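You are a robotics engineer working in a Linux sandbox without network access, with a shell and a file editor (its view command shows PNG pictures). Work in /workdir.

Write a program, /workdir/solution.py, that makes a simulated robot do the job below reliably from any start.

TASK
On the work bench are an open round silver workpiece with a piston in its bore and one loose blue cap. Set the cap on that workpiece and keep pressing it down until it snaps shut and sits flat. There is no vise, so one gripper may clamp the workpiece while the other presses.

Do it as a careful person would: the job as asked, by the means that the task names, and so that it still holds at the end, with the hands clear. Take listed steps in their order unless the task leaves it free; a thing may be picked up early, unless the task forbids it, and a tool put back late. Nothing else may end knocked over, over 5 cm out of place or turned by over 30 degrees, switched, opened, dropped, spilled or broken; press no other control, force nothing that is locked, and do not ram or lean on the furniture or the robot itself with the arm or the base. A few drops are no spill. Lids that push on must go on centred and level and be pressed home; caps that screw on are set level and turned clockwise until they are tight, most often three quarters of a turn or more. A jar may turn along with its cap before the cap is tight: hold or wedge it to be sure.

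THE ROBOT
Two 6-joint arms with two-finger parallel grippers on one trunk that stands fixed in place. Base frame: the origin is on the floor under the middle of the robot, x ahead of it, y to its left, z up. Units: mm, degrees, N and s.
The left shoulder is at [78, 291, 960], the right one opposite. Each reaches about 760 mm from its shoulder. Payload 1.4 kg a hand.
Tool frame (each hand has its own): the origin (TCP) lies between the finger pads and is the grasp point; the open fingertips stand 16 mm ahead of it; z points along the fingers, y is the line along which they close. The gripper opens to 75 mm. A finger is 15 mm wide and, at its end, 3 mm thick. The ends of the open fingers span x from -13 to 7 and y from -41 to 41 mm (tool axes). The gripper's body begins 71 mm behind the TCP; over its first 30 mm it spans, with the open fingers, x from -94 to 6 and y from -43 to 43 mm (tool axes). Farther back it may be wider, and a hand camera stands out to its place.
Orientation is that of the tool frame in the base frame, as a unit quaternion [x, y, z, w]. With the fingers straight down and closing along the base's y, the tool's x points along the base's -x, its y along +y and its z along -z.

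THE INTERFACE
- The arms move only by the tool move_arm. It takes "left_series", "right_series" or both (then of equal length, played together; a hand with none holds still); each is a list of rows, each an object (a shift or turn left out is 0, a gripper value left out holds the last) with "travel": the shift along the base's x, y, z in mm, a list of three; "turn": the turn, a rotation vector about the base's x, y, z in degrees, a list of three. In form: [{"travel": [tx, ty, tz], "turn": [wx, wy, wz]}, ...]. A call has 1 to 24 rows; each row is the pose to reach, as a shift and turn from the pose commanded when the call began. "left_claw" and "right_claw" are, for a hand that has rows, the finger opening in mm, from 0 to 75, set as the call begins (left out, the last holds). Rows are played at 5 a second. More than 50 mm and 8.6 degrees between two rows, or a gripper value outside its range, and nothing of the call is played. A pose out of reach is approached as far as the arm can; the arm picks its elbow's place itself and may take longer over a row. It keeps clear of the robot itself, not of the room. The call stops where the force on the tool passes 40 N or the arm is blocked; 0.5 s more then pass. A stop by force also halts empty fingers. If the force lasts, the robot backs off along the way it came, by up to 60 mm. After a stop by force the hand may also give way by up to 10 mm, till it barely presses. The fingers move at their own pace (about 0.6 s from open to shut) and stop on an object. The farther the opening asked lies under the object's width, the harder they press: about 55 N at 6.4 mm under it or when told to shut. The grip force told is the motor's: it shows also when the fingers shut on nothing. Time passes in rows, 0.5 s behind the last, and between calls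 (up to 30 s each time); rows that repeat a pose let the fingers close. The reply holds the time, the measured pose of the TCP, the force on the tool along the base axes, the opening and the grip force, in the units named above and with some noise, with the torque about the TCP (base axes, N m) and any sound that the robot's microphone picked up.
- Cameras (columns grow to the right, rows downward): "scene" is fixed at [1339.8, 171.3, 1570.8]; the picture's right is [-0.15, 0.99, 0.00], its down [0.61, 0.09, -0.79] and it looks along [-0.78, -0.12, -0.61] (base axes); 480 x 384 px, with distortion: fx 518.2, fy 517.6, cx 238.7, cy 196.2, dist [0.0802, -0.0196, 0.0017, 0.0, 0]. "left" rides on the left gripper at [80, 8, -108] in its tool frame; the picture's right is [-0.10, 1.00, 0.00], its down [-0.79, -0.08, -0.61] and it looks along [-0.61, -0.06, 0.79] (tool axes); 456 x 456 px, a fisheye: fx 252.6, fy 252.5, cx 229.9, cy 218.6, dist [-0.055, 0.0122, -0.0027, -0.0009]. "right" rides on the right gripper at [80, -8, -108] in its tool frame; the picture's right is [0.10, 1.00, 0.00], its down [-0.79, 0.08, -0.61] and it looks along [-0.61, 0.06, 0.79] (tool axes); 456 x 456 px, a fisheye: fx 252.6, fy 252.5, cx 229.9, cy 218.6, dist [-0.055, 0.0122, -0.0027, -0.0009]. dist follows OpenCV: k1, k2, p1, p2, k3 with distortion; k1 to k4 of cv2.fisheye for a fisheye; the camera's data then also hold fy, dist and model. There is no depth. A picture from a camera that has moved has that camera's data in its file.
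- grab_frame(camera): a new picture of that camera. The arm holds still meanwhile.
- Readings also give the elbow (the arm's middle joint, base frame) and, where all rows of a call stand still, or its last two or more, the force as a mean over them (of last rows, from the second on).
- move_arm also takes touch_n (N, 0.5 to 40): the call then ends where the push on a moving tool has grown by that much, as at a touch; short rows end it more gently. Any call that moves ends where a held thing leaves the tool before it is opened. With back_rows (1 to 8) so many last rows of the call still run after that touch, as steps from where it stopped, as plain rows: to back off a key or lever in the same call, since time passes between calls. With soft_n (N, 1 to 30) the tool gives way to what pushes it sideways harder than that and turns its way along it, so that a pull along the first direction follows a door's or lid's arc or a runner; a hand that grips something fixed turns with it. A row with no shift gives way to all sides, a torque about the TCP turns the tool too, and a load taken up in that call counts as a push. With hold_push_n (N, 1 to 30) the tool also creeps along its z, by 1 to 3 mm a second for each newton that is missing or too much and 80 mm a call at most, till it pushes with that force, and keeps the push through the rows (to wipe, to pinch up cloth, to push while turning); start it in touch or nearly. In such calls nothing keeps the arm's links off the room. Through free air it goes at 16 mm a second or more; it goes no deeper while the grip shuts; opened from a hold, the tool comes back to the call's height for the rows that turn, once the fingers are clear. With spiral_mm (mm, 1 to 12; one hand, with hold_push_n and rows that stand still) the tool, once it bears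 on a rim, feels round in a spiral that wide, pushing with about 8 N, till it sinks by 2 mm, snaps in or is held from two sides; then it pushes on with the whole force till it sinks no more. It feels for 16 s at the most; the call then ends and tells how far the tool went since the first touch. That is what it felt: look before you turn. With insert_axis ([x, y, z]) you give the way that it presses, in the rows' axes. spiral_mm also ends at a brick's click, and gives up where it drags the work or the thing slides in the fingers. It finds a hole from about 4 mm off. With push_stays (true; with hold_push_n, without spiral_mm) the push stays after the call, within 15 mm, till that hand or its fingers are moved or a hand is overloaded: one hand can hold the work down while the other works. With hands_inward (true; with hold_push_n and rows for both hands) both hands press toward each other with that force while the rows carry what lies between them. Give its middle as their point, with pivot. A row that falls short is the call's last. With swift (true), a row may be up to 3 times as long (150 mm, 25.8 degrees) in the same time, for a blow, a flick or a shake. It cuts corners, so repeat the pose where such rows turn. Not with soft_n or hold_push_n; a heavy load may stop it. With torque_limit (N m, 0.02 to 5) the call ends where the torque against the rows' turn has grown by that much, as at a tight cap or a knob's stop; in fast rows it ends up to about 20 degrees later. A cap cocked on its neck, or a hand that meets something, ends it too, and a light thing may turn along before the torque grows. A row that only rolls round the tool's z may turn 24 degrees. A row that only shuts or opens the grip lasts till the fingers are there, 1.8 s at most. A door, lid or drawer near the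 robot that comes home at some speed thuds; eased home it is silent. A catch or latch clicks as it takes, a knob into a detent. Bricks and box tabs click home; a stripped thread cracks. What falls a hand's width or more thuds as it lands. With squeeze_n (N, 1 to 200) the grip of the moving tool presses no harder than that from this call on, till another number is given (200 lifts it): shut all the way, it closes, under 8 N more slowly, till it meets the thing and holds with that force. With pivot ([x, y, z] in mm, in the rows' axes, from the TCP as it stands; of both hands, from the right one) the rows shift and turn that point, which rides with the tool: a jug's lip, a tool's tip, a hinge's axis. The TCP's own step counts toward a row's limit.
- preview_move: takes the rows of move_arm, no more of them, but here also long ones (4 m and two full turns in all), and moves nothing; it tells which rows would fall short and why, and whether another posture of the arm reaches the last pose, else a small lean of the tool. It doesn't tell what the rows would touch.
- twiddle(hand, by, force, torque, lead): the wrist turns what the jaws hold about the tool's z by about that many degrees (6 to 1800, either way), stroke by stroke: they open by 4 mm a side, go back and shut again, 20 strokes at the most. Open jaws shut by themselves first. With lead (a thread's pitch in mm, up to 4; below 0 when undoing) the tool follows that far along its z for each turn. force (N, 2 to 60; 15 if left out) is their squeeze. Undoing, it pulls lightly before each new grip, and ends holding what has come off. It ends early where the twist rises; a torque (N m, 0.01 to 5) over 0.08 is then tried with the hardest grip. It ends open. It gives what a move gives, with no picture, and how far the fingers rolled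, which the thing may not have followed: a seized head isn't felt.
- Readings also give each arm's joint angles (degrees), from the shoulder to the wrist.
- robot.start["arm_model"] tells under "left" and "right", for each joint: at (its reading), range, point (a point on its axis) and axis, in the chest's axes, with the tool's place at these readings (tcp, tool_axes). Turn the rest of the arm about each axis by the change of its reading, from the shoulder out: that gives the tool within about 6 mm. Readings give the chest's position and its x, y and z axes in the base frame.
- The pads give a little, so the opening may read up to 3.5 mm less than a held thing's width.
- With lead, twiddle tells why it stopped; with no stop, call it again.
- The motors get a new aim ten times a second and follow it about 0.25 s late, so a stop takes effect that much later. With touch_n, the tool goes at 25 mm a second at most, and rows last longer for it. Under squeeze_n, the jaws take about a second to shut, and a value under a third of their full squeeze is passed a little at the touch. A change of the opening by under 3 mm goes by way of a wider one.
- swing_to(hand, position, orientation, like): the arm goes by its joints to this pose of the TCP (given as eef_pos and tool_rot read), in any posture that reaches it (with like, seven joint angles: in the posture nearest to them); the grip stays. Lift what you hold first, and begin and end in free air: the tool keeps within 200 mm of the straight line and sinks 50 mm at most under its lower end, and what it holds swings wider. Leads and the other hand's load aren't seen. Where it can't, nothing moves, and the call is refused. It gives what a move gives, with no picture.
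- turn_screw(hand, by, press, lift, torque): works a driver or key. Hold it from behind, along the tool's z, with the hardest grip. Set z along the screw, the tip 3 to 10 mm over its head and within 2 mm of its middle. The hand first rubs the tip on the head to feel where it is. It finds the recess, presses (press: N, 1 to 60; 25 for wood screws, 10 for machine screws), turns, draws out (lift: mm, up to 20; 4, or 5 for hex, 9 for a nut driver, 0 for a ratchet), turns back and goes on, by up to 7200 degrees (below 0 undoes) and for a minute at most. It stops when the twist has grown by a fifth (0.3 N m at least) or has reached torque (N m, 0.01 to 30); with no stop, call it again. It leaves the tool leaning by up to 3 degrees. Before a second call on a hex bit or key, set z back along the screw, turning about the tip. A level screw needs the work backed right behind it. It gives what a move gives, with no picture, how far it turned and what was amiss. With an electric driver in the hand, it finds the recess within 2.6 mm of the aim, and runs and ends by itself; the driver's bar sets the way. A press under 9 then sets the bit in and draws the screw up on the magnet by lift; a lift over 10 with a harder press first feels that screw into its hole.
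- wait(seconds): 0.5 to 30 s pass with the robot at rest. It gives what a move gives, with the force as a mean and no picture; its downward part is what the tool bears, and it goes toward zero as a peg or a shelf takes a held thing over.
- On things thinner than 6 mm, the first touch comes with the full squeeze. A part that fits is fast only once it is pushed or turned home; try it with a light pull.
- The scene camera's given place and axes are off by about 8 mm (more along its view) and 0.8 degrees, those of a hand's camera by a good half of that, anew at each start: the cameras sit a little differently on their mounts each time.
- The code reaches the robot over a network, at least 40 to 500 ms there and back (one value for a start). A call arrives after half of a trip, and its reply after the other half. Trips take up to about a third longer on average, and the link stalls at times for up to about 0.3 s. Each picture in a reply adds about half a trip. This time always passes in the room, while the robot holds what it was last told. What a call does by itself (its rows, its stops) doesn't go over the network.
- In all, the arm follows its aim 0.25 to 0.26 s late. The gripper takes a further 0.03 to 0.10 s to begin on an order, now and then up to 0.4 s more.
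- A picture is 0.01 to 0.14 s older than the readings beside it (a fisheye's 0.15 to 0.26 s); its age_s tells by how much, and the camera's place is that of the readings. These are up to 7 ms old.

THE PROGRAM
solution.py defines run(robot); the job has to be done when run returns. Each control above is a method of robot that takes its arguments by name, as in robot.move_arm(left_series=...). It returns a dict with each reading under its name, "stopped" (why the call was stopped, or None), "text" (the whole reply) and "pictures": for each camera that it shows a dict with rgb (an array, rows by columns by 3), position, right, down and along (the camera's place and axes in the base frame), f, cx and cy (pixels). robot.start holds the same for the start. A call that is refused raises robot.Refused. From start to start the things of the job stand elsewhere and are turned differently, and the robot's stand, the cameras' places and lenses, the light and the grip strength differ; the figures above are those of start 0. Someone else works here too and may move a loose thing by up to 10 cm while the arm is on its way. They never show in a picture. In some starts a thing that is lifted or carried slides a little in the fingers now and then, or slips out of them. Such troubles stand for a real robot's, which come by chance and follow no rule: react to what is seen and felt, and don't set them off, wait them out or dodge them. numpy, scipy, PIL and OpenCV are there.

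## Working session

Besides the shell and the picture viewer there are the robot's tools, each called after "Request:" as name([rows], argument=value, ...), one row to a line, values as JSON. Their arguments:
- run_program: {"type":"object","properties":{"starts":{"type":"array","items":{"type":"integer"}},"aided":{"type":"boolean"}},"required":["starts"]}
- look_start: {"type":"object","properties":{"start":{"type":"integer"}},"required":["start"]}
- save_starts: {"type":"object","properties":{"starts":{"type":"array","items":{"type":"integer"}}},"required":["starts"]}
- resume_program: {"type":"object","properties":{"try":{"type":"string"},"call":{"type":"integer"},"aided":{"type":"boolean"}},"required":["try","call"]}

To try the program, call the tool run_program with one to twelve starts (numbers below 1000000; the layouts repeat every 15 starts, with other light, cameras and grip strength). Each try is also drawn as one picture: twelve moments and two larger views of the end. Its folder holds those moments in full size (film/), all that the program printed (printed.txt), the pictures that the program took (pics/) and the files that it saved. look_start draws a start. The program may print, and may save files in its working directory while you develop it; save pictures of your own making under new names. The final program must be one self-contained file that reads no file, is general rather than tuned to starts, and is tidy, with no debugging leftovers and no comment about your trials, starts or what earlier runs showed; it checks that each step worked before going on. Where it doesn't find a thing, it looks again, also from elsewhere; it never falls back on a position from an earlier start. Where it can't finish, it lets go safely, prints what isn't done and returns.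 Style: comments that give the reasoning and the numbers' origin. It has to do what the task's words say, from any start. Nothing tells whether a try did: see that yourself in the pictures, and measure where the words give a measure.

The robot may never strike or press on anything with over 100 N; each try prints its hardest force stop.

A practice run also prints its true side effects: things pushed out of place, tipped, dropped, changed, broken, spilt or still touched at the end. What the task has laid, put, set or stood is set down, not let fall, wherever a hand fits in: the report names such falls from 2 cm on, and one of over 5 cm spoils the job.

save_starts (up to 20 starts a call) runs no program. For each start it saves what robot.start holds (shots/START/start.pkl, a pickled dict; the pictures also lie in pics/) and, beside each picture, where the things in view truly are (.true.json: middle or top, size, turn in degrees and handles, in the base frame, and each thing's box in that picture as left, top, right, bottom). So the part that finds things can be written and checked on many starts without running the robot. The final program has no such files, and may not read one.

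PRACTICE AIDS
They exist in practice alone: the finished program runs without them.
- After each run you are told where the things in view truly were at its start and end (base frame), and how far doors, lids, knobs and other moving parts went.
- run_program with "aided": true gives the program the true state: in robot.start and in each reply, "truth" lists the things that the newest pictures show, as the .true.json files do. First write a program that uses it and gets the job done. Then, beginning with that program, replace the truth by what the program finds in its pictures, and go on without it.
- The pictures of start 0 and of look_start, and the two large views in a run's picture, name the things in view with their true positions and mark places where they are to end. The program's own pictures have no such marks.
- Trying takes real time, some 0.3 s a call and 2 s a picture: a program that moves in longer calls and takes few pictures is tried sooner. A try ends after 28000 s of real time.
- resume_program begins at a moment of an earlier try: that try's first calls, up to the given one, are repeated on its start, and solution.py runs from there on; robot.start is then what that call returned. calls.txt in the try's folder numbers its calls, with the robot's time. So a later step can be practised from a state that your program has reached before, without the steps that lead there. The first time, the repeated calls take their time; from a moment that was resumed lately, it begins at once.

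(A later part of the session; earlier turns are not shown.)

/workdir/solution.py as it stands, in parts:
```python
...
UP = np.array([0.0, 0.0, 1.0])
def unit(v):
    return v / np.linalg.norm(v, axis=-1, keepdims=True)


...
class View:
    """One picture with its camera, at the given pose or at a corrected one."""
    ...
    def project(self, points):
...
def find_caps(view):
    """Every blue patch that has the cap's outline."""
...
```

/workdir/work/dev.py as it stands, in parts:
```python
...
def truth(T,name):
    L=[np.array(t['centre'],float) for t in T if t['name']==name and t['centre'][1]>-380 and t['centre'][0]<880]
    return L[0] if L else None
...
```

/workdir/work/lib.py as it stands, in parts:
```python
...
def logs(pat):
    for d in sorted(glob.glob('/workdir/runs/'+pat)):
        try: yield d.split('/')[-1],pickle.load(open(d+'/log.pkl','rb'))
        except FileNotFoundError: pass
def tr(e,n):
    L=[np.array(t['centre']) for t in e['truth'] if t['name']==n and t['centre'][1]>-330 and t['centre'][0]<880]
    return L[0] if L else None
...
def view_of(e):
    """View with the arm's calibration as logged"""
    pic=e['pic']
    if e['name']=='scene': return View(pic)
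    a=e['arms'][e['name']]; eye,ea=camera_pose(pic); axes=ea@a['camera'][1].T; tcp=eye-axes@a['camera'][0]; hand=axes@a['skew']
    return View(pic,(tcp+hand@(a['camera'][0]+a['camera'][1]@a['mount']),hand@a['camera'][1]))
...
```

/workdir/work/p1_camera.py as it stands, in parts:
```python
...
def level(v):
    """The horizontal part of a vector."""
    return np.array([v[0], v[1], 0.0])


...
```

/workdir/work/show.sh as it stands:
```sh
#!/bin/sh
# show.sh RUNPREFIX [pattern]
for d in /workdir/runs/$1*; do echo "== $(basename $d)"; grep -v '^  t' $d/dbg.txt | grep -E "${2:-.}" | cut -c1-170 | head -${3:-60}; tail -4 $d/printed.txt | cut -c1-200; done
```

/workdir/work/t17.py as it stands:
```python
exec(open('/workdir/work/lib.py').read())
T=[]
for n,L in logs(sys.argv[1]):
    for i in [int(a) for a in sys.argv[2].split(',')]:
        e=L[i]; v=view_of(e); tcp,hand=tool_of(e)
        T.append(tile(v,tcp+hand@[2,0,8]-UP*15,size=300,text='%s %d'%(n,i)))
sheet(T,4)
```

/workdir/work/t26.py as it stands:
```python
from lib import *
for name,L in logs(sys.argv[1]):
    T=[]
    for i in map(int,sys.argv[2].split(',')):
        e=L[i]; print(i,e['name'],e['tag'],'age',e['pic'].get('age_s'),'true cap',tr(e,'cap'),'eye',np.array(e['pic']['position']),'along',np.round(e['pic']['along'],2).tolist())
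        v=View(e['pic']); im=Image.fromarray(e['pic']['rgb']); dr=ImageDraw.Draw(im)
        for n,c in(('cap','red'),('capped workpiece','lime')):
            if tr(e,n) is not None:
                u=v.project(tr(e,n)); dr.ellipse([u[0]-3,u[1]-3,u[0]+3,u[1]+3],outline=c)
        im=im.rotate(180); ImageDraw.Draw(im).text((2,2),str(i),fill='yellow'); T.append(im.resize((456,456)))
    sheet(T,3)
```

View /workdir/work/a.png

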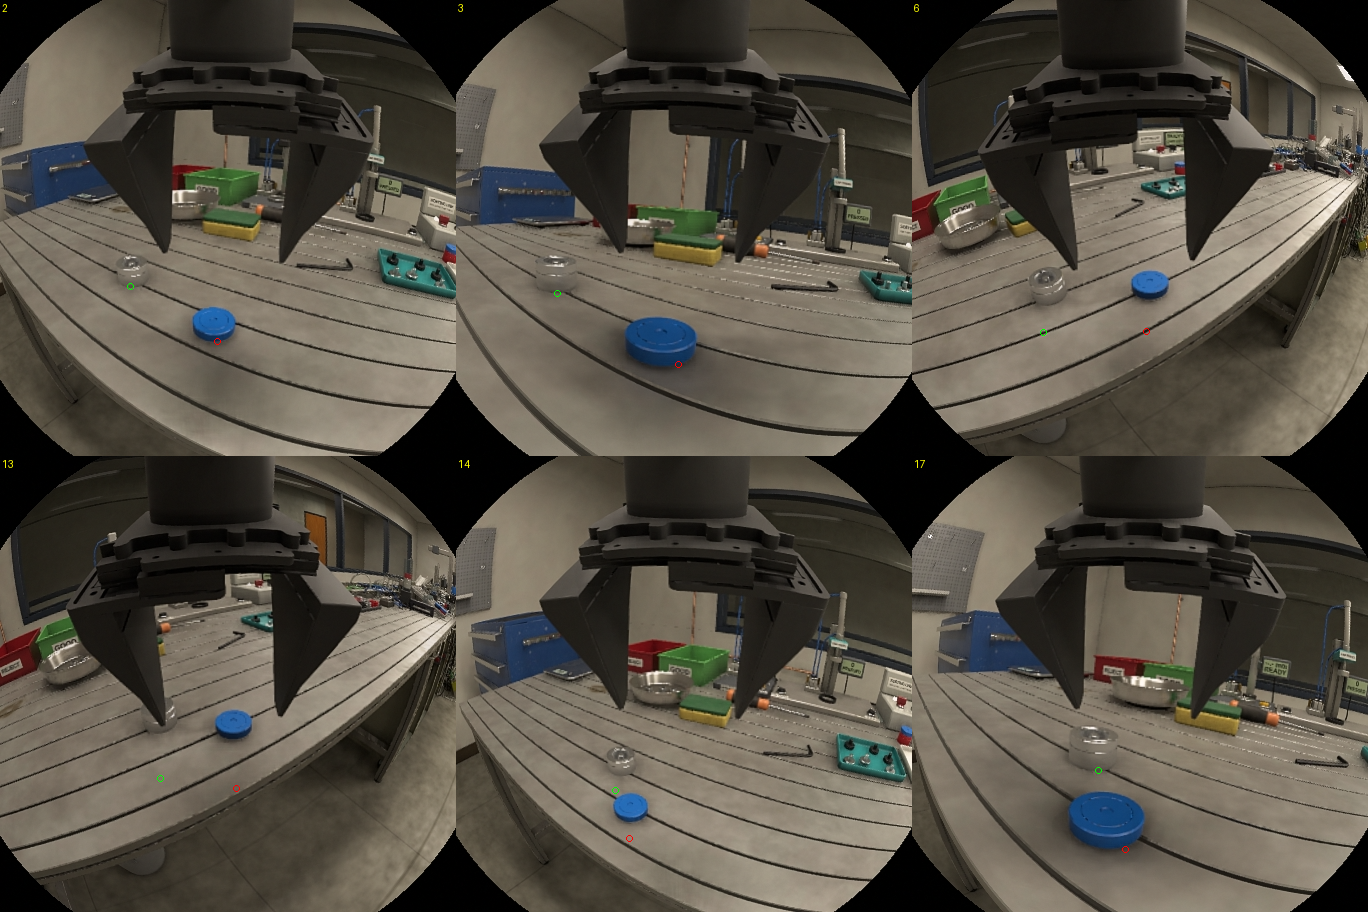

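```bash
cd /workdir/runs/025_start29; grep -n -B4 -A3 -E "pic (6|13|14|15)\]" dbg.txt | cut -c1-200; ls pics | head -30; cat printed.txt | head
```

```text
53-  t 78.6 r at [622.2 -41.  810.8] err [2.3 1.3 4.9] [ 0.4 -0.7  0. ] F [-0.2 -0.7 -0.1] w 65.6 q3 69
54-  t 81.2 r at [620.3 -42.3 855.6] err [ -1.9  -1.3 -15.2] [-0.6  1.2  0.1] F [-0.1  1.  -1.4] w 65.6 q3 64
55-  t 84.2 r at [ 313.5 -126.4  987.9] err [ 3.4  0.  -1.9] [-0.2 -0.2  0.1] F [3.7 1.5 1.3] w 74.6 q3 85
56-  t 87.0 l at [565.3  -1.9 930.2] err [2.2 0.  6.4] [-0.4 -1.   0.4] F [ 4.  -2.4  1.6] w 66.4 q3 27
57:[pic 6] cap [663.4 -84.9 826.7] [ 3.5 -3.4] 0.93 skew [0. 0. 0.]
58-work [718.   19.5 849.7] 0.33 (array([711.4,  20.1, 852.5]), '0.52')
59-lean 64.0 to place 62.0
60-!! setback the cap lies too far for the left hand
--
122-  t 179.3 r at [618.1  -8.  809.8] err [1.8 0.4 3.8] [ 0.2 -0.4 -0.1] F [4.  2.1 1.2] w 65.8 q3 54
123-  t 181.8 r at [616.5  -9.4 857.6] err [ -1.6  -1.4 -12.2] [-0.5  1.1  0.1] F [ 0.7  0.2 -2.2] w 65.8 q3 46
124-  t 184.8 r at [ 311.4 -129.   989.1] err [ 1.3 -2.6 -0.7] [-0.2 -0.2  0.1] F [3.4 1.6 1.4] w 74.8 q3 86
125-  t 187.4 l at [562.6  26.3 938. ] err [ 6.  -3.4 15.1] [-1.  -2.2  0.1] F [-6.6  2.7  0.6] w 66.0 q3 19
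126:[pic 13] cap [675.  -55.4 858.4] [-0.5  0.2] 1.00 skew [ 1.  -4.8 -0.6]
127-work [707.   -6.4 870. ] 0.20 (array([564.6,  96.1, 865.8]), '0.25')
128-lean 60.0 to place 55.5
129-!! setback the cap lies too far for the left hand
--
131-  t 192.8 l at [559.8  28.1 918.9] err [ -1.2   0.6 -11.2] [0.7 1.3 0.2] F [ 1.1 -1.4 -2.6] w 66.0 q3 14
132-  t 195.2 l at [532.4  42.5 987. ] err [ 0.3 -0.7  8.1] [-0.7 -0.9 -0.2] F [-8.6  4.6 -3. ] w 66.0 q3 25
133-  t 197.6 l at [ 307.9  134.5 1006.2] err [3.3 0.5 1.8] [ 0.5 -0.2 -0.2] F [ 3.3 -3.6  3.3] w 75.0 q3 83
134-  t 200.2 r at [593.1 -86.7 985.6] err [2.5 1.9 8.5] [ 0.3 -1.  -0.1] F [-9.1 -2.5 -2.1] w 65.5 q3 22
135:[pic 14] cap [649.3  -1.1 806.8] [7.2 6.6] 1.00 skew [ 0.4  2.1 -0.4]
136-work [749.1  93.8 841.4] 0.46 (array([746.3,  91.4, 843.3]), '0.48')
137-lean 56.5 to place 79.5
138-!! setback the cap lies too far for the right hand
--
140-  t 204.9 r at [590.3 -87.4 979.9] err [-0.6  0.4 -1.6] [-0.3  0.6  0.1] F [ 0.5  0.8 -0.7] w 65.5 q3 15
141-  t 207.6 r at [ 554.7 -101.7 1034.4] err [ 3.2  1.3 -5.5] [-0.1 -0.  -0. ] F [5.1 1.8 2.4] w 65.5 q3 28
142-  t 210.0 r at [ 312.1 -129.8  987.3] err [ 2.  -3.4 -2.5] [-0.5  0.1  0.2] F [4.  1.4 1.4] w 74.6 q3 85
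143-  t 212.6 l at [568.2  64.7 959.5] err [ 2.2 -1.8 13.1] [-0.9 -2.   0.5] F [-11.9   5.1  -3.6] w 66.1 q3 27
144:[pic 15] cap [669.5 -51.8 846.2] [ 0.  -2.1] 0.98 skew [ 1.  -4.2 -0.6]
145-work [701.8 122.7 865.1] 0.18 (array([720.8,  18.2, 865.8]), '0.59')
146-lean 59.5 to place 65.5
147-!! setback the cap lies too far for the left hand
000_left.json
000_left.png
000_right.json
000_right.png
000_scene.json
000_scene.png
002_right.json
002_right.png
003_left.json
003_left.png
007_right.json
007_right.png
012_right.json
012_right.png
016_right.json
016_right.png
030_right.json
030_right.png
061_left.json
061_left.png
069_right.json
069_right.png
073_right.json
073_right.png
076_right.json
076_right.png
088_right.json
088_right.png
090_right.json
090_right.png
```

```bash
cd /workdir/work; python3 t26.py 025_start29 0,1,6,13,15,21
```

```text
0 right do/survey/look age 0.233 true cap [660. -80. 791.] eye [ 447.  -245.6 1060.4] along [0.84, 0.2, -0.51]
1 left do/survey/look age 0.208 true cap [660. -80. 791.] eye [ 412.5  157.  1078.6] along [0.78, -0.39, -0.49]
6 left pick/sight_both/look age 0.189 true cap [626. -47. 791.] eye [459.7  69.7 973.4] along [0.78, -0.53, -0.35]
13 left pick/sight_both/look age 0.205 true cap [623. -15. 791.] eye [458.5  90.5 988.6] along [0.78, -0.48, -0.4]
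15 left pick/sight_both/look age 0.181 true cap [623. -15. 791.] eye [ 457.7  122.2 1006.5] along [0.81, -0.42, -0.41]
21 left pick/sight_both/look age 0.205 true cap [622. -14. 791.] eye [450.9  94.5 989. ] along [0.78, -0.46, -0.42]
```

View /workdir/work/a.png

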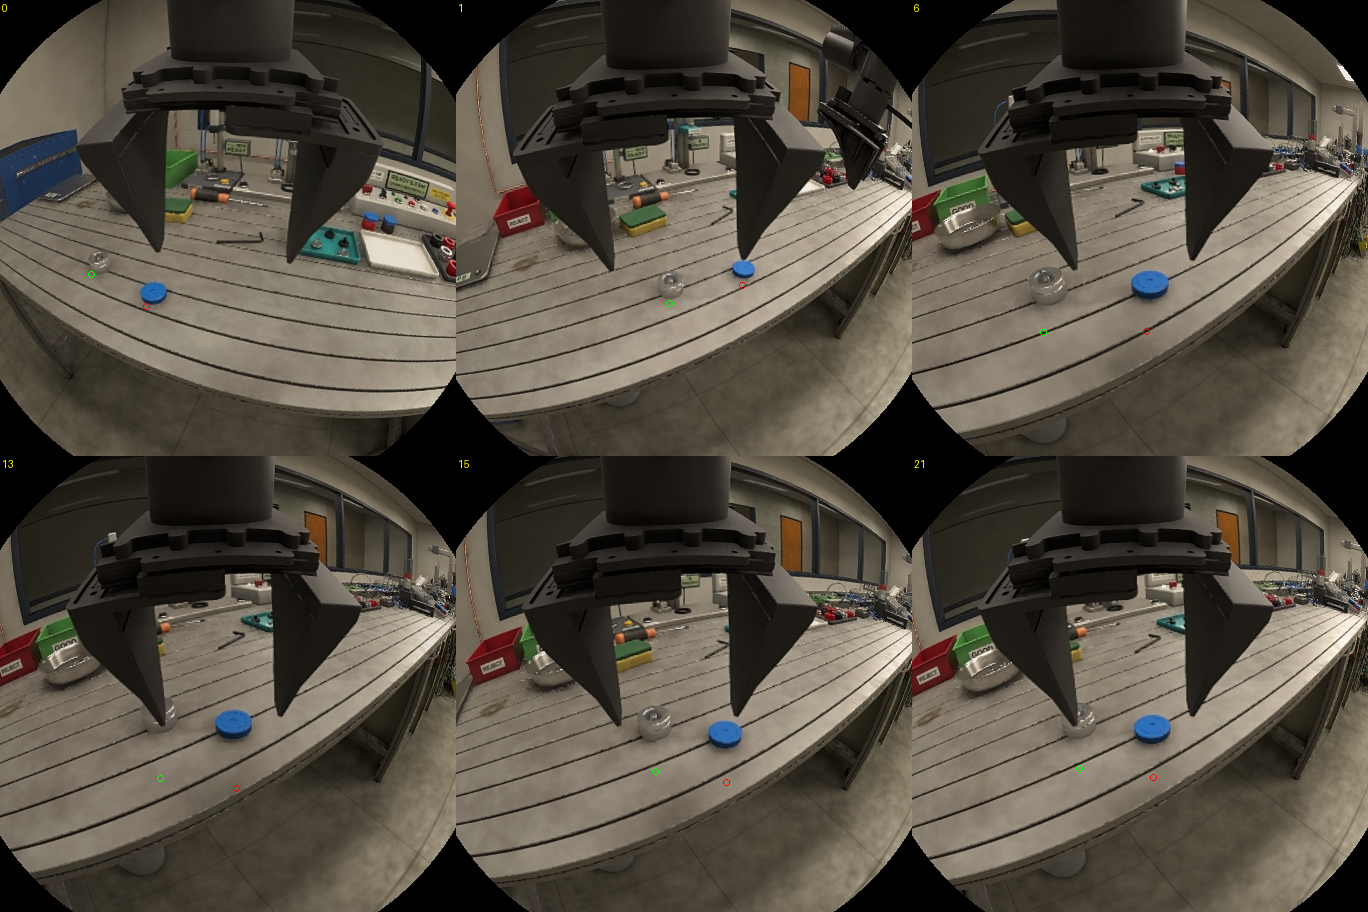

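```bash
cd /workdir; sed -n 56,64p runs/025_start29/calls.txt; cat work/p[0-4]_*.py work/dev.py > solution.py; cat >> solution.py <<'E'

def run(robot):
    def shot(tag):
        r = robot.grab_frame(camera='left'); pic = r['pictures']['left']; v = View(pic)
        t = truth(r['truth'], 'cap') + UP * 7
        caps = find_caps(v); c = min(caps, key=lambda c: np.linalg.norm(c.top - t))
        a, b = c.top - v.eye, t - v.eye
        print(tag, 't', r['t'], 'age', pic['age_s'], 'eye', v.eye, 'along', np.round(pic['along'], 3).tolist(), 'seen-true', c.top - t, 'dist %.0f %.0f' % (np.linalg.norm(a), np.linalg.norm(b)), 'angle %.1f' % np.degrees(np.arccos(unit(a) @ unit(b))), r['left_joint angles'])
    shot('a'); shot('b'); robot.wait(seconds=2); shot('c')
    def mv(tr, tu=(0, 0, 0), n=2):
        robot.move_arm(left_series=[{'travel': [x * min(i + 1, n) / n for x in tr], 'turn': [x * min(i + 1, n) / n for x in tu]} for i in range(n + 2)])
    mv((0, 0, 30)); shot('up'); mv((0, 0, -30)); shot('down'); mv((-30, 15, 0)); shot('back'); mv((-30, 15, 0)); shot('back')
    mv((0, 0, 0), (5, 9, 0)); shot('less lean'); mv((0, 0, 0), (-10, -18, 0), 4); shot('more lean'); mv((0, 0, 0), (-5, -9, 0), 4); shot('more lean')
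E
```

```text
56 106.2 s grab_frame
57 109.5 s move_arm
58 111.0 s move_arm
59 111.3 s grab_frame
60 114.8 s move_arm
61 116.2 s move_arm
62 117.6 s move_arm
63 119.3 s move_arm
64 120.9 s move_arm
```

Request:
resume_program(try="025_start29", call=60, aided=true)

```text
start 29: the program crashed; ended at 115 s after 1 calls; force stops 0; side effects: none; picture: runs/026_start29/film.png
truly, at the start (base frame, mm): capped workpiece middle [683.0, 50.0, 797.0], turned -90.0 degrees; cap middle [660.0, -80.0, 791.0], turned -90.0 degrees; fitted piston middle [683.0, 50.0, 800.0], turned -170.0 degrees
truly, at the end (base frame, mm): capped workpiece middle [683.0, 50.0, 797.0], turned -90.0 degrees; cap middle [626.0, -47.0, 791.0], turned -86.0 degrees; fitted piston middle [683.0, 50.0, 800.0], turned -170.0 degrees; hex key middle [860.0, -160.0, 787.0], turned -70.0 degrees; sponge middle [903.0, 20.0, 801.0]; piston middle [862.0, -278.0, 798.0], turned -90.0 degrees; piston middle [876.0, -314.0, 798.0], turned -90.0 degrees; steel parts dish middle [938.0, 150.0, 806.0], turned -90.0 degrees; piston middle [922.0, -284.0, 798.0], turned -90.0 degrees; cross screwdriver middle [1013.0, -90.0, 800.0], turned -86.0 degrees; piston tray middle [895.0, -330.0, 793.0], turned -90.0 degrees; piston middle [927.0, -345.0, 798.0], turned -90.0 degrees; piston middle [901.0, -376.0, 798.0], turned -90.0 degrees
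Traceback (most recent call last):
  File "solution.py", line 658, in run
    shot('a'); shot('b'); robot.wait(seconds=2); shot('c')
    ~~~~^^^^^
  File "solution.py", line 657, in shot
    print(tag, 't', r['t'], 'age', pic['age_s'], 'eye', v.eye, 'along', np.round(pic['along'], 3).tolist(), 'seen-true', c.top - t, 'dist %.0f %.0f' % (np.linalg.norm(a), np.linalg.norm(b)), 'angle %.1f' % np.degrees(np.arccos(unit(a) @ unit(b))), r['left_joint angles'])
                    ~^^^^^
KeyError: 't'
```

```bash
cd /workdir; grep -n -E " 8[4-7]\.[0-9] s" runs/025_start29/calls.txt; sed -i "s/'t', r\['t'\], //; s/, r\['left_joint angles'\])/)/" solution.py
```

```text
45:45 84.2 s move_arm
46:46 87.0 s move_arm
47:47 87.3 s grab_frame
```

Request:
resume_program(try="025_start29", call=46, aided=true)

```text
start 29: the program ran to its end; ended at 106 s after 18 calls; force stops 0; side effects: none; picture: runs/027_start29/film.png
truly, at the start (base frame, mm): capped workpiece middle [683.0, 50.0, 797.0], turned -90.0 degrees; cap middle [660.0, -80.0, 791.0], turned -90.0 degrees; fitted piston middle [683.0, 50.0, 800.0], turned -170.0 degrees
truly, at the end (base frame, mm): capped workpiece middle [683.0, 50.0, 797.0], turned -90.0 degrees; cap middle [626.0, -47.0, 791.0], turned -86.0 degrees; fitted piston middle [683.0, 50.0, 800.0], turned -170.0 degrees; sponge middle [903.0, 20.0, 801.0]; hex key middle [860.0, -160.0, 787.0], turned -70.0 degrees
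a age 0.189 eye [460.   69.7 973.3] along [0.777, -0.525, -0.347] seen-true [ 39.9 -36.2  29.2] dist 295 268 angle 11.2
b age 0.197 eye [460.1  70.  973.4] along [0.777, -0.524, -0.348] seen-true [ 32.7 -30.9  15.9] dist 295 268 angle 8.1
c age 0.195 eye [460.3  69.9 974.3] along [0.778, -0.526, -0.344] seen-true [ 27.6 -27.6   8.1] dist 294 269 angle 6.3
up age 0.205 eye [458.7  70.8 981.5] along [0.774, -0.523, -0.357] seen-true [ 35.1 -32.9   8.8] dist 307 275 angle 7.3
down age 0.199 eye [459.7  70.3 941.5] along [0.768, -0.52, -0.374] seen-true [ 10.2 -17.6 -19.7] dist 276 249 angle 2.1
back age 0.187 eye [431.5  85.8 950.2] along [0.774, -0.524, -0.355] seen-true [ 29.3 -31.7   6.4] dist 314 280 angle 5.5
back age 0.198 eye [400.6 101.8 948.3] along [0.769, -0.524, -0.365] seen-true [ 37.  -38.6   5.4] dist 354 309 angle 5.2
less lean age 0.196 eye [408.8  95.8 976.3] along [0.71, -0.496, -0.501] seen-true [ 30.  -34.4   2.3] dist 351 315 angle 4.8
more lean age 0.199 eye [394.  103.6 925.7] along [0.812, -0.551, -0.193] seen-true [ 45.2 -42.7   8.2] dist 358 305 angle 5.6
more lean age 0.21 eye [390.7 105.1 901.8] along [0.828, -0.56, -0.018] seen-true [ 54.9 -48.3  12. ] dist 364 299 angle 6.0
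```

```bash
cd /workdir; cat work/p[0-4]_*.py work/dev.py > solution.py; cat >> solution.py <<'E'

def run(robot):
    R = []
    def shot(tag):
        R.append((tag, robot.grab_frame(camera='left')))
    for i in range(12): shot('a%d' % i)
    robot.wait(seconds=3); shot('c')
    def mv(tr, tu=(0, 0, 0), n=2):
        robot.move_arm(left_series=[{'travel': [x * min(i + 1, n) / n for x in tr], 'turn': [x * min(i + 1, n) / n for x in tu]} for i in range(n + 2)])
    mv((0, 0, -60), n=4)
    for i in range(5): shot('down')
    mv((0, 0, 12), n=4)
    for i in range(4): shot('up')
    for tag, r in R:
        pic = r['pictures']['left']; v = View(pic)
        t = truth(r['truth'], 'cap') + UP * 7
        caps = find_caps(v); c = min(caps, key=lambda c: np.linalg.norm(c.top - t))
        a, b = c.top - v.eye, t - v.eye
        print(tag, 'eye', v.eye, 'seen-true', c.top - t, 'dist %.0f %.0f' % (np.linalg.norm(a), np.linalg.norm(b)), 'px', v.project(c.top) - v.project(t))
E
```

```text
(no output)
```

Request:
resume_program(try="025_start29", call=46, aided=true)

```text
start 29: the program ran to its end; ended at 104 s after 25 calls; force stops 0; side effects: none; picture: runs/028_start29/film.png
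truly, at the start (base frame, mm): capped workpiece middle [683.0, 50.0, 797.0], turned -90.0 degrees; cap middle [660.0, -80.0, 791.0], turned -90.0 degrees; fitted piston middle [683.0, 50.0, 800.0], turned -170.0 degrees
truly, at the end (base frame, mm): capped workpiece middle [683.0, 50.0, 797.0], turned -90.0 degrees; cap middle [626.0, -47.0, 791.0], turned -86.0 degrees; fitted piston middle [683.0, 50.0, 800.0], turned -170.0 degrees; sponge middle [903.0, 20.0, 801.0]; hex key middle [860.0, -160.0, 787.0], turned -70.0 degrees; steel parts dish middle [938.0, 150.0, 806.0], turned -90.0 degrees
a0 eye [460.   69.7 973.2] seen-true [ 40.  -36.3  28.9] dist 295 268 px [-3.4 48.6]
a1 eye [459.4  70.4 972.4] seen-true [ 33.3 -31.9  15.2] dist 296 268 px [-4.3 35.1]
a2 eye [460.2  69.8 974.1] seen-true [ 27.7 -28.1   7.5] dist 295 269 px [-4.8 26.6]
a3 eye [460.2  69.8 974.1] seen-true [ 27.5 -28.    7.7] dist 294 269 px [-4.8 26.6]
a4 eye [460.2  69.8 974.1] seen-true [ 27.3 -27.8   7.9] dist 294 269 px [-4.8 26.6]
a5 eye [460.2  69.8 974.2] seen-true [ 26.9 -27.5   8.4] dist 293 269 px [-4.8 26.7]
a6 eye [460.2  69.8 974.2] seen-true [ 26.7 -27.3   8.6] dist 293 269 px [-4.8 26.7]
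a7 eye [460.3  69.8 974.2] seen-true [ 26.8 -27.3   8.5] dist 293 269 px [-4.7 26.7]
a8 eye [460.3  69.8 974.2] seen-true [ 26.8 -27.3   8.5] dist 293 269 px [-4.7 26.7]
a9 eye [460.3  69.8 974.2] seen-true [ 26.8 -27.2   8.5] dist 293 269 px [-4.6 26.7]
a10 eye [460.3  69.8 974.2] seen-true [ 27.5 -27.7   7.9] dist 294 269 px [-4.6 26.7]
a11 eye [460.3  69.8 974.2] seen-true [ 27.5 -27.6   8. ] dist 294 269 px [-4.6 26.7]
c eye [460.4  69.7 974.3] seen-true [ 28.7 -28.5   7. ] dist 296 269 px [-4.6 26.7]
down eye [458.8  70.3 906.5] seen-true [ 25.6 -28.6   6.7] dist 262 231 px [-7.2 23. ]
down eye [458.8  70.3 906.5] seen-true [ 28.1 -30.1   8.3] dist 264 231 px [-6.9 25.5]
down eye [458.8  70.3 906.5] seen-true [ 29.5 -31.1   7.5] dist 266 231 px [-6.8 25.4]
down eye [458.8  70.3 906.5] seen-true [ 28.8 -30.7   7.9] dist 265 231 px [-6.9 25.4]
down eye [458.8  70.4 906.5] seen-true [ 28.5 -30.3   8.1] dist 265 231 px [-6.8 25.4]
up eye [460.2  69.2 920.5] seen-true [ 29.7 -31.3   5. ] dist 272 237 px [-6.8 24.7]
up eye [460.2  69.2 920.5] seen-true [ 29.3 -31.    5.3] dist 271 237 px [-6.7 24.7]
up eye [460.2  69.2 920.5] seen-true [ 29.3 -31.    5.2] dist 271 237 px [-6.8 24.7]
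up eye [460.2  69.2 920.6] seen-true [ 29.3 -31.1   5.3] dist 271 237 px [-6.8 24.7]
```

```bash
cd /workdir; tail -27 runs/028_start29/calls.txt | tr '\n' ';'
```

```text
45 84.2 s move_arm;46 87.0 s move_arm;47 87.3 s grab_frame;48 87.8 s grab_frame;49 88.2 s grab_frame;50 88.6 s grab_frame;51 89.0 s grab_frame;52 89.4 s grab_frame;53 89.8 s grab_frame;54 90.2 s grab_frame;55 90.6 s grab_frame;56 91.0 s grab_frame;57 91.5 s grab_frame;58 91.8 s grab_frame;59 95.8 s wait;60 96.1 s grab_frame;61 98.2 s move_arm;62 98.5 s grab_frame;63 98.9 s grab_frame;64 99.3 s grab_frame;65 99.7 s grab_frame;66 100.1 s grab_frame;67 102.2 s move_arm;68 102.5 s grab_frame;69 102.9 s grab_frame;70 103.4 s grab_frame;71 103.8 s grab_frame;
```

```bash
cd /workdir/work; cat > t27.py <<'E'
from lib import *
feet={'right':np.array([78,-291,0.]),'left':np.array([78,291,0.])}
for name,L in logs('0[12]*'):
    seen=set()
    for i,e in reversed(list(enumerate(L))):
        if e['name']=='scene' or e['name'] in seen or 'sight_both' not in e['tag'] or not e['truth']: continue
        t=tr(e,'cap')
        if t is None or abs(t[2]-791)>1: continue
        v=view_of(e); t=t+UP*7
        if np.linalg.norm(t-v.eye)>175: continue
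        cs=find_caps(v)
        if not cs: continue
        c=min(cs,key=lambda c:np.linalg.norm(c.top-t)); h=unit(level(t-feet[e['name']]))
        d=c.top-t; seen.add(e['name'])
        print(name,e['name'],'along %.0f side %.0f up %.0f'%(d@h,d@np.cross(UP,h),d[2]),'skew',np.degrees(Rotation.from_matrix(e['arms'][e['name']]['skew']).as_rotvec()))
E
python3 t27.py 2>&1 | sort -t_ -k2 | awk '{k=substr($1,5) $2; if(!(k in s)){s[k]=1; print}}'; sh show.sh 025_start25 . 70
```

```text
       ~^^^^^^^^
  File "/workdir/work/t27.py", line 6, in <module>
Traceback (most recent call last):
TypeError: tuple indices must be integers or slices, not str
    if e['name']=='scene' or e['name'] in seen or 'sight_both' not in e['tag'] or not e['truth']: continue
== 025_start25
[pic 0] mount right [ -0.3  -1.2 -10.9] 1.00
[pic 1] mount left [-1.1  8.3  8.2] 0.94
survey [ 733.  -117.   784.8] [(array([732.9,  15.7, 804.4]), 0.58), (array([575. , 161.8, 806.7]), 0.38)]
[pic 2] cap [ 730.7 -122.4  792.7] [11.2  1.7] 1.00 skew [0. 0. 0.]
work [730.6  12.2 806.8] 0.60 
lean 52.0 to place 66.0
[pic 3] cap [ 717.8 -134.6  801.3] [-1.6  0.1] 1.00 skew [0. 0. 0.]
lean 52.0 to place 64.5
[pic 4] cap [ 718.4 -133.9  801.7] [-0.6 -0.2] 0.91 skew [-0.3  1.6  0.4]
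lean 52.0 to place 64.0
grip miss [-1.3 -0.2  1.5]
[pic 5] held [ 0.3 -0.1 12.5] [1.6 0.1] 0.87 depth 6.7
[pic 6] held [2.9 0.1 9.2] [-10.9  -3.8] 0.92 depth 6.6
work [725.3  -1.5 814.1] 0.41 (array([725.3,  -1.5, 814.1]), '0.41')
[pic 7] held [3.1 0.2 8.7] [-7.6 -2.9] 0.87 depth 6.7
work [728.5  -0.6 815. ] 0.43 (array([728.6,  -0.5, 815. ]), '0.43')
offset [-11.6   0.9  12.6] TRUE [-10.8   0.4  12. ] tilt 10 W [723.   0.]
[pic 8] held [3.  0.2 8.9] [-8.5 -3.3] 0.88 depth 6.7
work [729.2  -1.5 813.9] 0.50 (array([729.2,  -1.6, 813.9]), '0.51')
offset [-10.2   0.8   9. ] TRUE [-8.5  0.5  8. ] tilt 11 W [723.   0.]
[pic 9] landed [-14.9   1.2  -0.1] Fz 4.1 TRUE [-13.9   0.7   1. ] tilt 9 W [724.   0.]
draw [-15.    1.   -0.3] Fz 4.8 
draw [-13.6   0.4  -0.4] Fz 4.1 
draw [-12.4   0.1  -0.4] Fz 4.6 
draw [-9.9  0.2 -0.3] Fz 4.7 
draw [-8.4 -0.4 -0.5] Fz 3.7 
draw [-6.9 -0.2 -0.2] Fz 5.1 
draw [-4.3 -0.1 -0.4] Fz 5.3 
draw [-3.3  0.7 -0.2] Fz 4.9 
draw [-1.8  0.2 -0.4] Fz 4.8 
draw [ 0.3 -0.  -0.1] Fz 4.8 
draw [ 1.4  0.2 -0.1] Fz 4.8 
draw [ 3.8 -0.1 -0.1] Fz 5.3 
[pic 10] drawn [ 3.8 -0.1 -0.1] Fz 5.3 TRUE [-12.6   1.2   2. ] tilt 10 W [739.   7.]
[pic 11] held [3.2 0.2 8.6] [-7.5 -3.2] 0.87 depth 6.7
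pressed 13 False gap -3.0 tilt 8.1 [4.8 0.6 0. ] Fz 2.5 TRUE [-17.1   1.    0. ] tilt 10 W [744.   9.]
!! setback the cap has missed the bore
[pic 12] held [3.2 0.2 8.6] [-8.2 -3.4] 0.86 depth 6.7
!!  ['right hand out of reach, approached as far as the arm can: row 1 (row 1: the arm is stretched; short by 5.0 mm and 0.0 degrees)']
!! setback the right hand is held up
[pic 13] held [2.9 0.1 9.1] [-5.7 -2.6] 0.86 depth 6.6
[pic 14] held [3.3 0.2 8.8] [-8.3 -3. ] 0.85 depth 6.8
work [754.3  10.6 817.4] 0.31 (array([ 689. , -124.8,  821.4]), '0.41')
!! setback the workpiece is out of sight
[pic 15] held [3.2 0.2 8.7] [-8.6 -3.1] 0.89 depth 6.9
spot [ 708.3 -161.8  789.1]
[pic 16] mount right [ -0.3  -1.2 -10.9] 0.98
[pic 17] mount left [-1.   8.3  8.2] 0.95
survey [ 725.4 -144.4  780.4] [(array([489.5, -10.2, 792.2]), 0.43), (array([553.7, 125.9, 815.1]), 0.55)]
[pic 18] cap [ 725.7 -151.6  789.9] [13.4  2.6] 1.00 skew [-0.3  2.2  0.3]
work [599.5  78.3 800.4] 0.17 (array([558.1, -12.3, 803.9]), '0.35')
lean 48.0 to place 44.0
[pic 19] cap [ 715.6 -161.   801.6] [0.9 0.2] 1.00 skew [-0.3  2.2  0.3]
work [553.7 125.9 813.5] 0.00 (array([651.5,  49.8, 814.9]), '0.14')
lean 48.0 to place 45.5
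[pic 20] cap [ 717.9 -161.   801.4] [-0.6 -0.4] 1.00 skew [-0.2  1.3  0.3]
lean 48.0 to place 44.5
grip miss [ 0.2 -0.1 -1.6]
[pic 21] held [-0.4  0.1  6. ] [ 2.4 -0.9] 0.76 depth 11.3
[pic 22] cap [ 720.1 -160.4  801.9] [ 0.5 -0.4] 0.94 skew [-0.   1.9  0.1]
lean 48.0 to place 45.0
grip miss [-0.1 -0.1 -1.4]
[pic 23] held [ 2.1 -0.1 10.9] [-0.3 -0.2] 0.75 depth 6.3
[pic 24] held [4.  0.2 7.7] [-0.4 -0.3] 0.91 depth 6.9
work [524.4  99.7 803.3] 0.36 (array([514.6,  63.9, 811.7]), '0.49')
!! setback the workpiece is out of sight
[pic 25] held [4.1 0.2 7.6] [-0.4 -0.2] 0.90 depth 6.9
spot [683.7 -74.1 789. ]
[pic 26] mount right [ -0.3  -1.2 -10.9] 1.00
[pic 27] mount left [-1.   8.2  8.3] 1.00
    ~~~~~~~~~~~^^
  File "solution.py", line 703, in survey
    raise Unfinished("the %s is nowhere to be seen" % ("cap" if cap is None else "workpiece"))
<run_path>.Unfinished: the workpiece is nowhere to be seen
```

```bash
cd /workdir/work; sed -i "s/for name,L in logs('0\[12\]\*'):/for name,L in logs('0[12]*'):\n    if not L or not isinstance(L[0],dict) or 'arms' not in L[0]: continue/" t27.py; python3 t27.py 2>&1 | awk '{k=substr($1,5) $2; if(!(k in s)){s[k]=1; print}}'; sed -n '/pic 8\]/,/pic 12\]/p' ../runs/025_start25/dbg.txt | cut -c1-150 | head -20
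```

```text
020_start3 right along 6 side -2 up -3 skew [ 0.8 -0.8 -0.4]
020_start7 right along 5 side 11 up 18 skew [-1.3  5.7  1. ]
021_start0 left along 8 side 4 up -1 skew [-2.1  0.7  2.3]
021_start0 right along 8 side -2 up -2 skew [ 0.1 -0.4  0. ]
021_start2 right along 5 side 8 up 7 skew [-0.1  2.4  0.1]
021_start5 right along 6 side -3 up -3 skew [-1.4  0.2  1.6]
022_start8 right along 5 side -4 up -0 skew [0.  0.3 0.2]
024_start1 left along 6 side -1 up 4 skew [-1.   1.1  0.8]
024_start1 right along 5 side -2 up 2 skew [0.1 0.5 0.2]
024_start10 right along 5 side -5 up 3 skew [-0.7  1.   0.9]
024_start13 left along 7 side -0 up -2 skew [ 1.5 -0.1 -1.9]
024_start13 right along 12 side -5 up -14 skew [-1.3 -4.5  1. ]
025_start21 right along 6 side -9 up -18 skew [ 0.8 -5.5 -0.6]
025_start25 right along 9 side -4 up 4 skew [-0.   1.9  0.1]
025_start27 right along 6 side 0 up -2 skew [0.  0.2 0.4]
025_start29 right along 3 side 8 up 5 skew [-0.2  2.2 -1.5]
[pic 8] held [3.  0.2 8.9] [-8.5 -3.3] 0.88 depth 6.7
work [729.2  -1.5 813.9] 0.50 (array([729.2,  -1.6, 813.9]), '0.51')
offset [-10.2   0.8   9. ] TRUE [-8.5  0.5  8. ] tilt 11 W [723.   0.]
  t 90.4 r at [708.6  -9.5 834.1] err [16.6  7.9 40.4] [ 2.6 -5.6  0.1] F [1.3 0.3 4.1] w 38.6 q3 43
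[pic 9] landed [-14.9   1.2  -0.1] Fz 4.1 TRUE [-13.9   0.7   1. ] tilt 9 W [724.   0.]
  t 92.1 r at [708.7  -9.7 833.9] err [15.2  7.5 41. ] [ 2.5 -5.5  0. ] F [-7.7 -3.4  4.8] w 38.6 q3 42
draw [-15.    1.   -0.3] Fz 4.8 
  t 93.5 r at [710.2  -9.7 833.8] err [15.1  7.3 41.7] [ 2.5 -5.6  0. ] F [-7.4 -3.7  4.1] w 38.6 q3 41
draw [-13.6   0.4  -0.4] Fz 4.1 
  t 94.8 r at [711.4  -9.5 833.8] err [14.9  7.  42.5] [ 2.5 -5.6  0. ] F [-8.7 -4.5  4.6] w 38.6 q3 40
draw [-12.4   0.1  -0.4] Fz 4.6 
  t 96.1 r at [713.6  -8.4 833.9] err [15.7  7.6 43.4] [ 2.7 -5.7 -0. ] F [-4.2 -1.9  4.7] w 38.6 q3 38
draw [-9.9  0.2 -0.3] Fz 4.7 
  t 97.5 r at [715.2  -8.3 833.7] err [15.9  7.1 44. ] [ 2.6 -5.9 -0.1] F [-8.2 -3.8  3.7] w 38.6 q3 37
draw [-8.4 -0.4 -0.5] Fz 3.7 
  t 98.8 r at [716.5  -7.5 834. ] err [15.9  7.2 45.1] [ 2.8 -6.  -0.1] F [-8.3 -2.8  5.1] w 38.6 q3 36
draw [-6.9 -0.2 -0.2] Fz 5.1 
  t 100.2 r at [718.8  -6.4 833.8] err [16.9  7.6 45.7] [ 2.8 -6.1 -0. ] F [-7.5 -3.8  5.3] w 38.6 q3 33
draw [-4.3 -0.1 -0.4] Fz 5.3 
  t 101.5 r at [719.4  -5.3 834. ] err [16.1  8.1 46.7] [ 2.8 -6.1 -0. ] F [-8.  -2.9  4.9] w 38.6 q3 32
```

```bash
cd /workdir/work; python3 t17.py 025_start25 5,6,7,8,9,10,11,12 2>&1 | tail -3
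```

```text
(no output)
```

View /workdir/work/a.png

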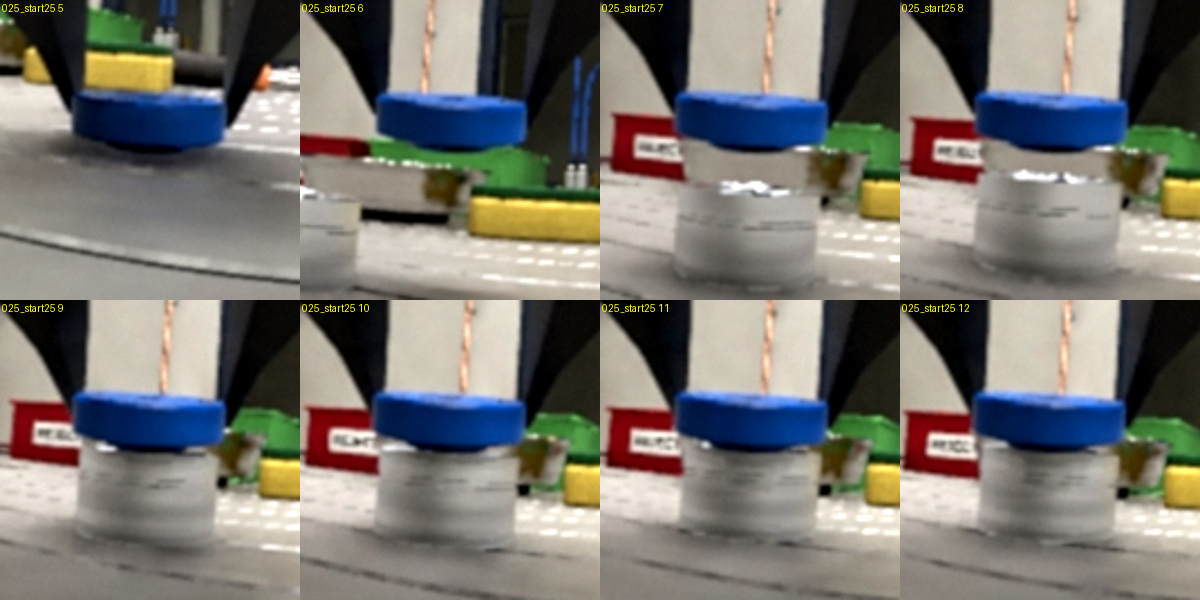

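```bash
cd /workdir/runs; for d in 02[1-5]*; do echo "== $d"; grep -v '^  t' $d/dbg.txt | grep -E "^offset|landed|drawn|pressed|^lean" | awk '/^lean/{l=$0; next} /^offset/{o=$0; next} /landed/{print "   " l; print "   " o} {print "   " $0}' | sed 's/\[pic [0-9]*\] //' | cut -c1-130 | head -9; done
```

```text
== 021_start0
   lean 48.0 to place 41.0
   offset [-4.1  1.2  5.3] TRUE [-4.7  1.6  6. ] tilt 1 W [656. 100.]
   landed [ 4.3 -0.  -0.9] Fz 2.5 TRUE [ 0.  0. -1.] tilt 3 W [656. 101.] seen gap 1.4 3.03
   drawn [13.3 -0.1 -3.2] Fz 6.4 TRUE [ 0.  0. -2.] tilt 2 W [665.  98.] seen gap 0.9 3.10
== 021_start2
   lean 32.0 to place 32.0
   offset [-3.2  0.5  7.7] TRUE [-2.6  1.6  8. ] tilt 1 W [564.   0.]
   landed [ 4.  -0.  -1.3] Fz 1.2 TRUE [ 0.5  0.9 -1. ] tilt 1 W [563.   0.] seen gap 1.1 2.57
   drawn [11.6 -0.1 -3.7] Fz 4.9 TRUE [ 0.5  0.9 -1. ] tilt 1 W [570.   4.] seen gap 1.1 2.63
   pressed [ 0.5  1.  -3.2] Fz 13.1 TRUE [ 0.  0. -3.] tilt 0 W [571.   5.] seen gap -0.1 2.80
== 021_start5
   lean 49.0 to place 49.0
   offset [-3.1  0.7  5.5] TRUE [-2.7  1.3  5. ] tilt 1 W [672.   0.]
   landed [1.9 0.  0.4] Fz 0.2 TRUE [ 0.  0. -1.] tilt 2 W [670.   0.] seen gap 1.2 2.26
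   drawn [12.7 -0.2 -1.9] Fz 4.8 TRUE [ 0.  0. -1.] tilt 2 W [680.   5.] seen gap 0.8 2.32
== 021_start7
   lean 46.5 to place 46.5
   offset [-5.5  0.4  6.7] TRUE [-8.   0.5  7. ] tilt 1 W [621.  50.]
   landed [ 3.8  0.2 -0.5] Fz 1.7 TRUE [-0.8  0.5 -1. ] tilt 1 W [619.  49.] seen gap 1.2 2.97
   drawn [12.4  0.  -3.5] Fz 5.1 TRUE [ 0.5  0.8 -1. ] tilt 1 W [626.  53.] seen gap 1.3 3.16
   pressed [ 1.2  1.4 -5.3] Fz 11.8 TRUE [ 0.  0. -3.] tilt 0 W [627.  54.] seen gap 0.1 2.84
== 022_start3
   lean 39.5 to place 39.5
   offset [-1.6  0.5  5.9] TRUE [2.  1.1 4. ] tilt 1 W [573.  50.]
   landed [2.4 0.4 0.3] Fz 3.5 TRUE [6.4 0.5 0. ] tilt 7 W [570.  49.] seen gap 4.1 1.91
   drawn [10.4 -0.1 -1.3] Fz 8.7 TRUE [7.8 0.7 0. ] tilt 7 W [576.  53.] seen gap 4.5 2.34
   pressed [11.1 -0.2  5.5] Fz 1.3 TRUE [10.8 -0.1  1. ] tilt 7 W [579.  56.] seen gap -2.7 2.70
== 022_start5
   lean 48.0 to place 48.0
   offset [-4.9 -0.1  3.8] TRUE [-4.5 -0.1  4. ] tilt 1 W [672.   0.]
   landed [ 5.3  0.1 -0.3] Fz 2.0 TRUE [ 0.4  0.9 -1. ] tilt 3 W [673.   0.] seen gap 0.8 1.97
   drawn [ 9.4 -0.2 -2.1] Fz 4.7 TRUE [ 0.  0. -1.] tilt 3 W [678.   3.] seen gap 0.6 1.66
   pressed [7.9 1.  1.1] Fz 0.7 TRUE [ 0.  0. -3.] tilt 1 W [684.   6.] seen gap 0.1 1.98
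== 022_start8
   lean 44.0 to place 44.0
   offset [-6.1  0.8  8.4] TRUE [-8.1  0.4  9. ] tilt 1 W [603.  50.]
   landed [ 0.1  0.3 -0.2] Fz 0.2 TRUE [-6.7  0.7  1. ] tilt 1 W [603.  50.] seen gap 1.8 2.10
   drawn [ 6.   0.  -3.8] Fz 2.8 TRUE [ 0.5  0.8 -1. ] tilt 1 W [602.  50.] seen gap 1.8 2.52
   pressed [-0.4 -0.2 -4.3] Fz 11.9 TRUE [ 0.5  0.8 -3. ] tilt 1 W [603.  51.] seen gap 0.2 2.31
== 023_start7
== 024_start1
   lean 48.0 to place 48.0
   offset [-6.2 -0.1  8.2] TRUE [-7.6  0.5  8. ] tilt 0 W [700.  78.]
   landed [ 3.1 -0.3 -0.2] Fz 1.5 TRUE [-5.4  0.3  1. ] tilt 1 W [700.  78.] seen gap 1.8 2.44
   drawn [12.7 -0.2 -3.5] Fz 3.3 TRUE [ 0.9  0.3 -1. ] tilt 2 W [704.  77.] seen gap 1.7 2.68
   pressed 13 False gap 2.1 3.2 [-0.9  0.3  2.4] Fz 0.1 TRUE [ 0.  0. -1.] tilt 0 W [704.  78.] seen gap 2.0 2.96
   pressed 18 False gap 3.2 3.6 [-0.5  0.2  1.1] Fz 0.5 TRUE [0. 0. 0.] tilt 0 W [704.  78.] seen gap 3.2 3.51
   lean 48.0 to place 48.0
   offset [-10.3  -0.6   9.9] TRUE [-7.9 -1.7  9. ] tilt 1 W [701.  79.]
   landed [1.6 0.5 0.5] Fz 1.9 TRUE [-3.8 -1.3  1. ] tilt 1 W [701.  79.] seen gap 1.8 2.72
== 024_start10
   lean 52.0 to place 60.5
   offset [-8.1  0.9  6.6] TRUE [-8.1  1.4  7. ] tilt 10 W [723.   0.]
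   landed [3.  0.3 2.3] Fz 1.1 TRUE [-2.7  1.2  2. ] tilt 14 W [723.   0.] seen gap 2.8 1.60
   drawn [10.6  0.  -0.4] Fz 5.7 TRUE [1.7 1.4 1. ] tilt 13 W [726.   1.] seen gap 2.6 1.86
   pressed 13 True gap -2.3 2.1 [-0.9  0.2 -2. ] Fz 0.7 TRUE [ 0.  0. -3.] tilt 0 W [725.   1.] seen gap -1.4 1.72
== 024_start13
   lean 48.5 to place 48.5
   offset [-6.2  0.3  4.5] TRUE [-5.4  0.   4. ] tilt 1 W [683.  50.]
   landed [1.5 0.2 0.3] Fz 1.3 TRUE [-5.4  0.   1. ] tilt 1 W [683.  50.] seen gap 1.3 2.51
   drawn [ 3.9 -0.1 -3.9] Fz 2.8 TRUE [ 0.  0. -3.] tilt 1 W [681.  51.] seen gap 0.1 3.08
   pressed 13 True gap 0.1 3.1 [-0.1 -1.   1.5] Fz -1.6 TRUE [ 0.  0. -3.] tilt 0 W [680.  51.] seen gap 0.2 3.08
== 024_start3
   lean 40.5 to place 40.5
   offset [-5.4  1.7  9.3] TRUE [-1.9  2.5  8. ] tilt 0 W [573.  50.]
   landed [ 4.7 -0.2  0.4] Fz 3.3 TRUE [2.5 1.9 0. ] tilt 4 W [573.  50.] seen gap 3.5 2.17
   drawn [12.1  0.1 -1.2] Fz 7.7 TRUE [8.3 1.6 0. ] tilt 4 W [575.  52.] seen gap -3.0 2.40
   pressed 13 False gap -3.0 3.0 [2.  0.7 2.7] Fz 0.0 TRUE [7.5 2.1 1. ] tilt 4 W [576.  52.] seen gap -3.0 2.92
   lean 40.5 to place 40.5
   offset [-4.7 -1.3  4.2] TRUE [-1.4 -0.3  2. ] tilt 1 W [576.  52.]
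   landed [ 2.8 -0.4  1. ] Fz 3.6 TRUE [ 3.6 -0.   0. ] tilt 4 W [574.  50.] seen gap 3.8 2.50
   drawn [11.5 -0.3 -0.7] Fz 7.2 TRUE [ 5.8 -0.3  0. ] tilt 4 W [580.  54.] seen gap -3.0 2.15
== 025_start1
   lean 48.0 to place 48.0
   offset [-8.4 -0.1  5.5] TRUE [-9.5 -0.1  6. ] tilt 1 W [700.  78.]
   landed [-12.    0.2  -1.3] Fz 2.9 TRUE [-13.9   0.5   0. ] tilt 1 W [700.  78.]
   drawn [-0.   0.2 -4.3] Fz 3.4 TRUE [ 0.  0. -3.] tilt 1 W [698.  79.]
   pressed 13 True gap -0.2 tilt 0.4 [-0.5 -0.1 -4. ] Fz 2.9 TRUE [ 0.  0. -3.] tilt 0 W [698.  79.]
== 025_start21
   lean 43.0 to place 43.0
   offset [-9.3 -0.7  7.3] TRUE [-11.4  -0.8   4. ] tilt 1 W [566.  50.]
   landed [-12.4  -1.    4.3] Fz 3.5 TRUE [-12.8  -1.1   1. ] tilt 2 W [566.  50.]
   drawn [2.7 0.2 2.4] Fz 4.6 TRUE [ 0.8 -0.6 -2. ] tilt 2 W [567.  51.]
   pressed 13 True gap 0.0 tilt 0.2 [ 2.7 -0.9  0.7] Fz 3.2 TRUE [ 0.  0. -3.] tilt 0 W [568.  51.]
== 025_start25
   lean 52.0 to place 64.0
   offset [-10.2   0.8   9. ] TRUE [-8.5  0.5  8. ] tilt 11 W [723.   0.]
   landed [-14.9   1.2  -0.1] Fz 4.1 TRUE [-13.9   0.7   1. ] tilt 9 W [724.   0.]
   drawn [ 3.8 -0.1 -0.1] Fz 5.3 TRUE [-12.6   1.2   2. ] tilt 10 W [739.   7.]
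   pressed 13 False gap -3.0 tilt 8.1 [4.8 0.6 0. ] Fz 2.5 TRUE [-17.1   1.    0. ] tilt 10 W [744.   9.]
== 025_start27
   lean 48.0 to place 48.0
   offset [-10.    0.9   4.6] TRUE [-12.4   1.5   5. ] tilt 1 W [600.  89.]
   landed [-12.4   2.1  -1.3] Fz 3.0 TRUE [-15.2   1.1   0. ] tilt 1 W [600.  89.]
   drawn [ 0.9  0.4 -4.3] Fz 2.8 TRUE [ 0.6  0.8 -3. ] tilt 1 W [598.  88.]
   pressed 13 True gap 0.1 tilt 0.6 [-1.1  0.6 -4.5] Fz 3.3 TRUE [ 0.  0. -3.] tilt 0 W [598.  88.]
== 025_start29
== 025_start3
   lean 40.0 to place 40.0
   offset [-7.5 -0.6  6.2] TRUE [-6.4 -0.5  5. ] tilt 0 W [573.  50.]
   landed [-12.7  -0.4   0.6] Fz 2.0 TRUE [-10.   -0.5   0. ] tilt 2 W [573.  50.]
   drawn [ 3.6  0.  -1.2] Fz 3.9 TRUE [ 0.  0. -1.] tilt 1 W [578.  53.]
   pressed 13 False gap 1.2 tilt 0.6 [ 4.  -0.4 -0.9] Fz 3.2 TRUE [ 0.  0. -1.] tilt 1 W [579.  53.]
   pressed 18 False gap 1.2 tilt 0.1 [ 4.8  0.5 -1. ] Fz 3.1 TRUE [ 0.  0. -1.] tilt 1 W [579.  53.]
   pressed 24 True gap 0.1 tilt 0.4 [ 4.4 -0.4 -1.9] Fz 1.9 TRUE [ 0.  0. -3.] tilt 0 W [579.  53.]grep: 023_start7/dbg.txt: No such file or directory
```

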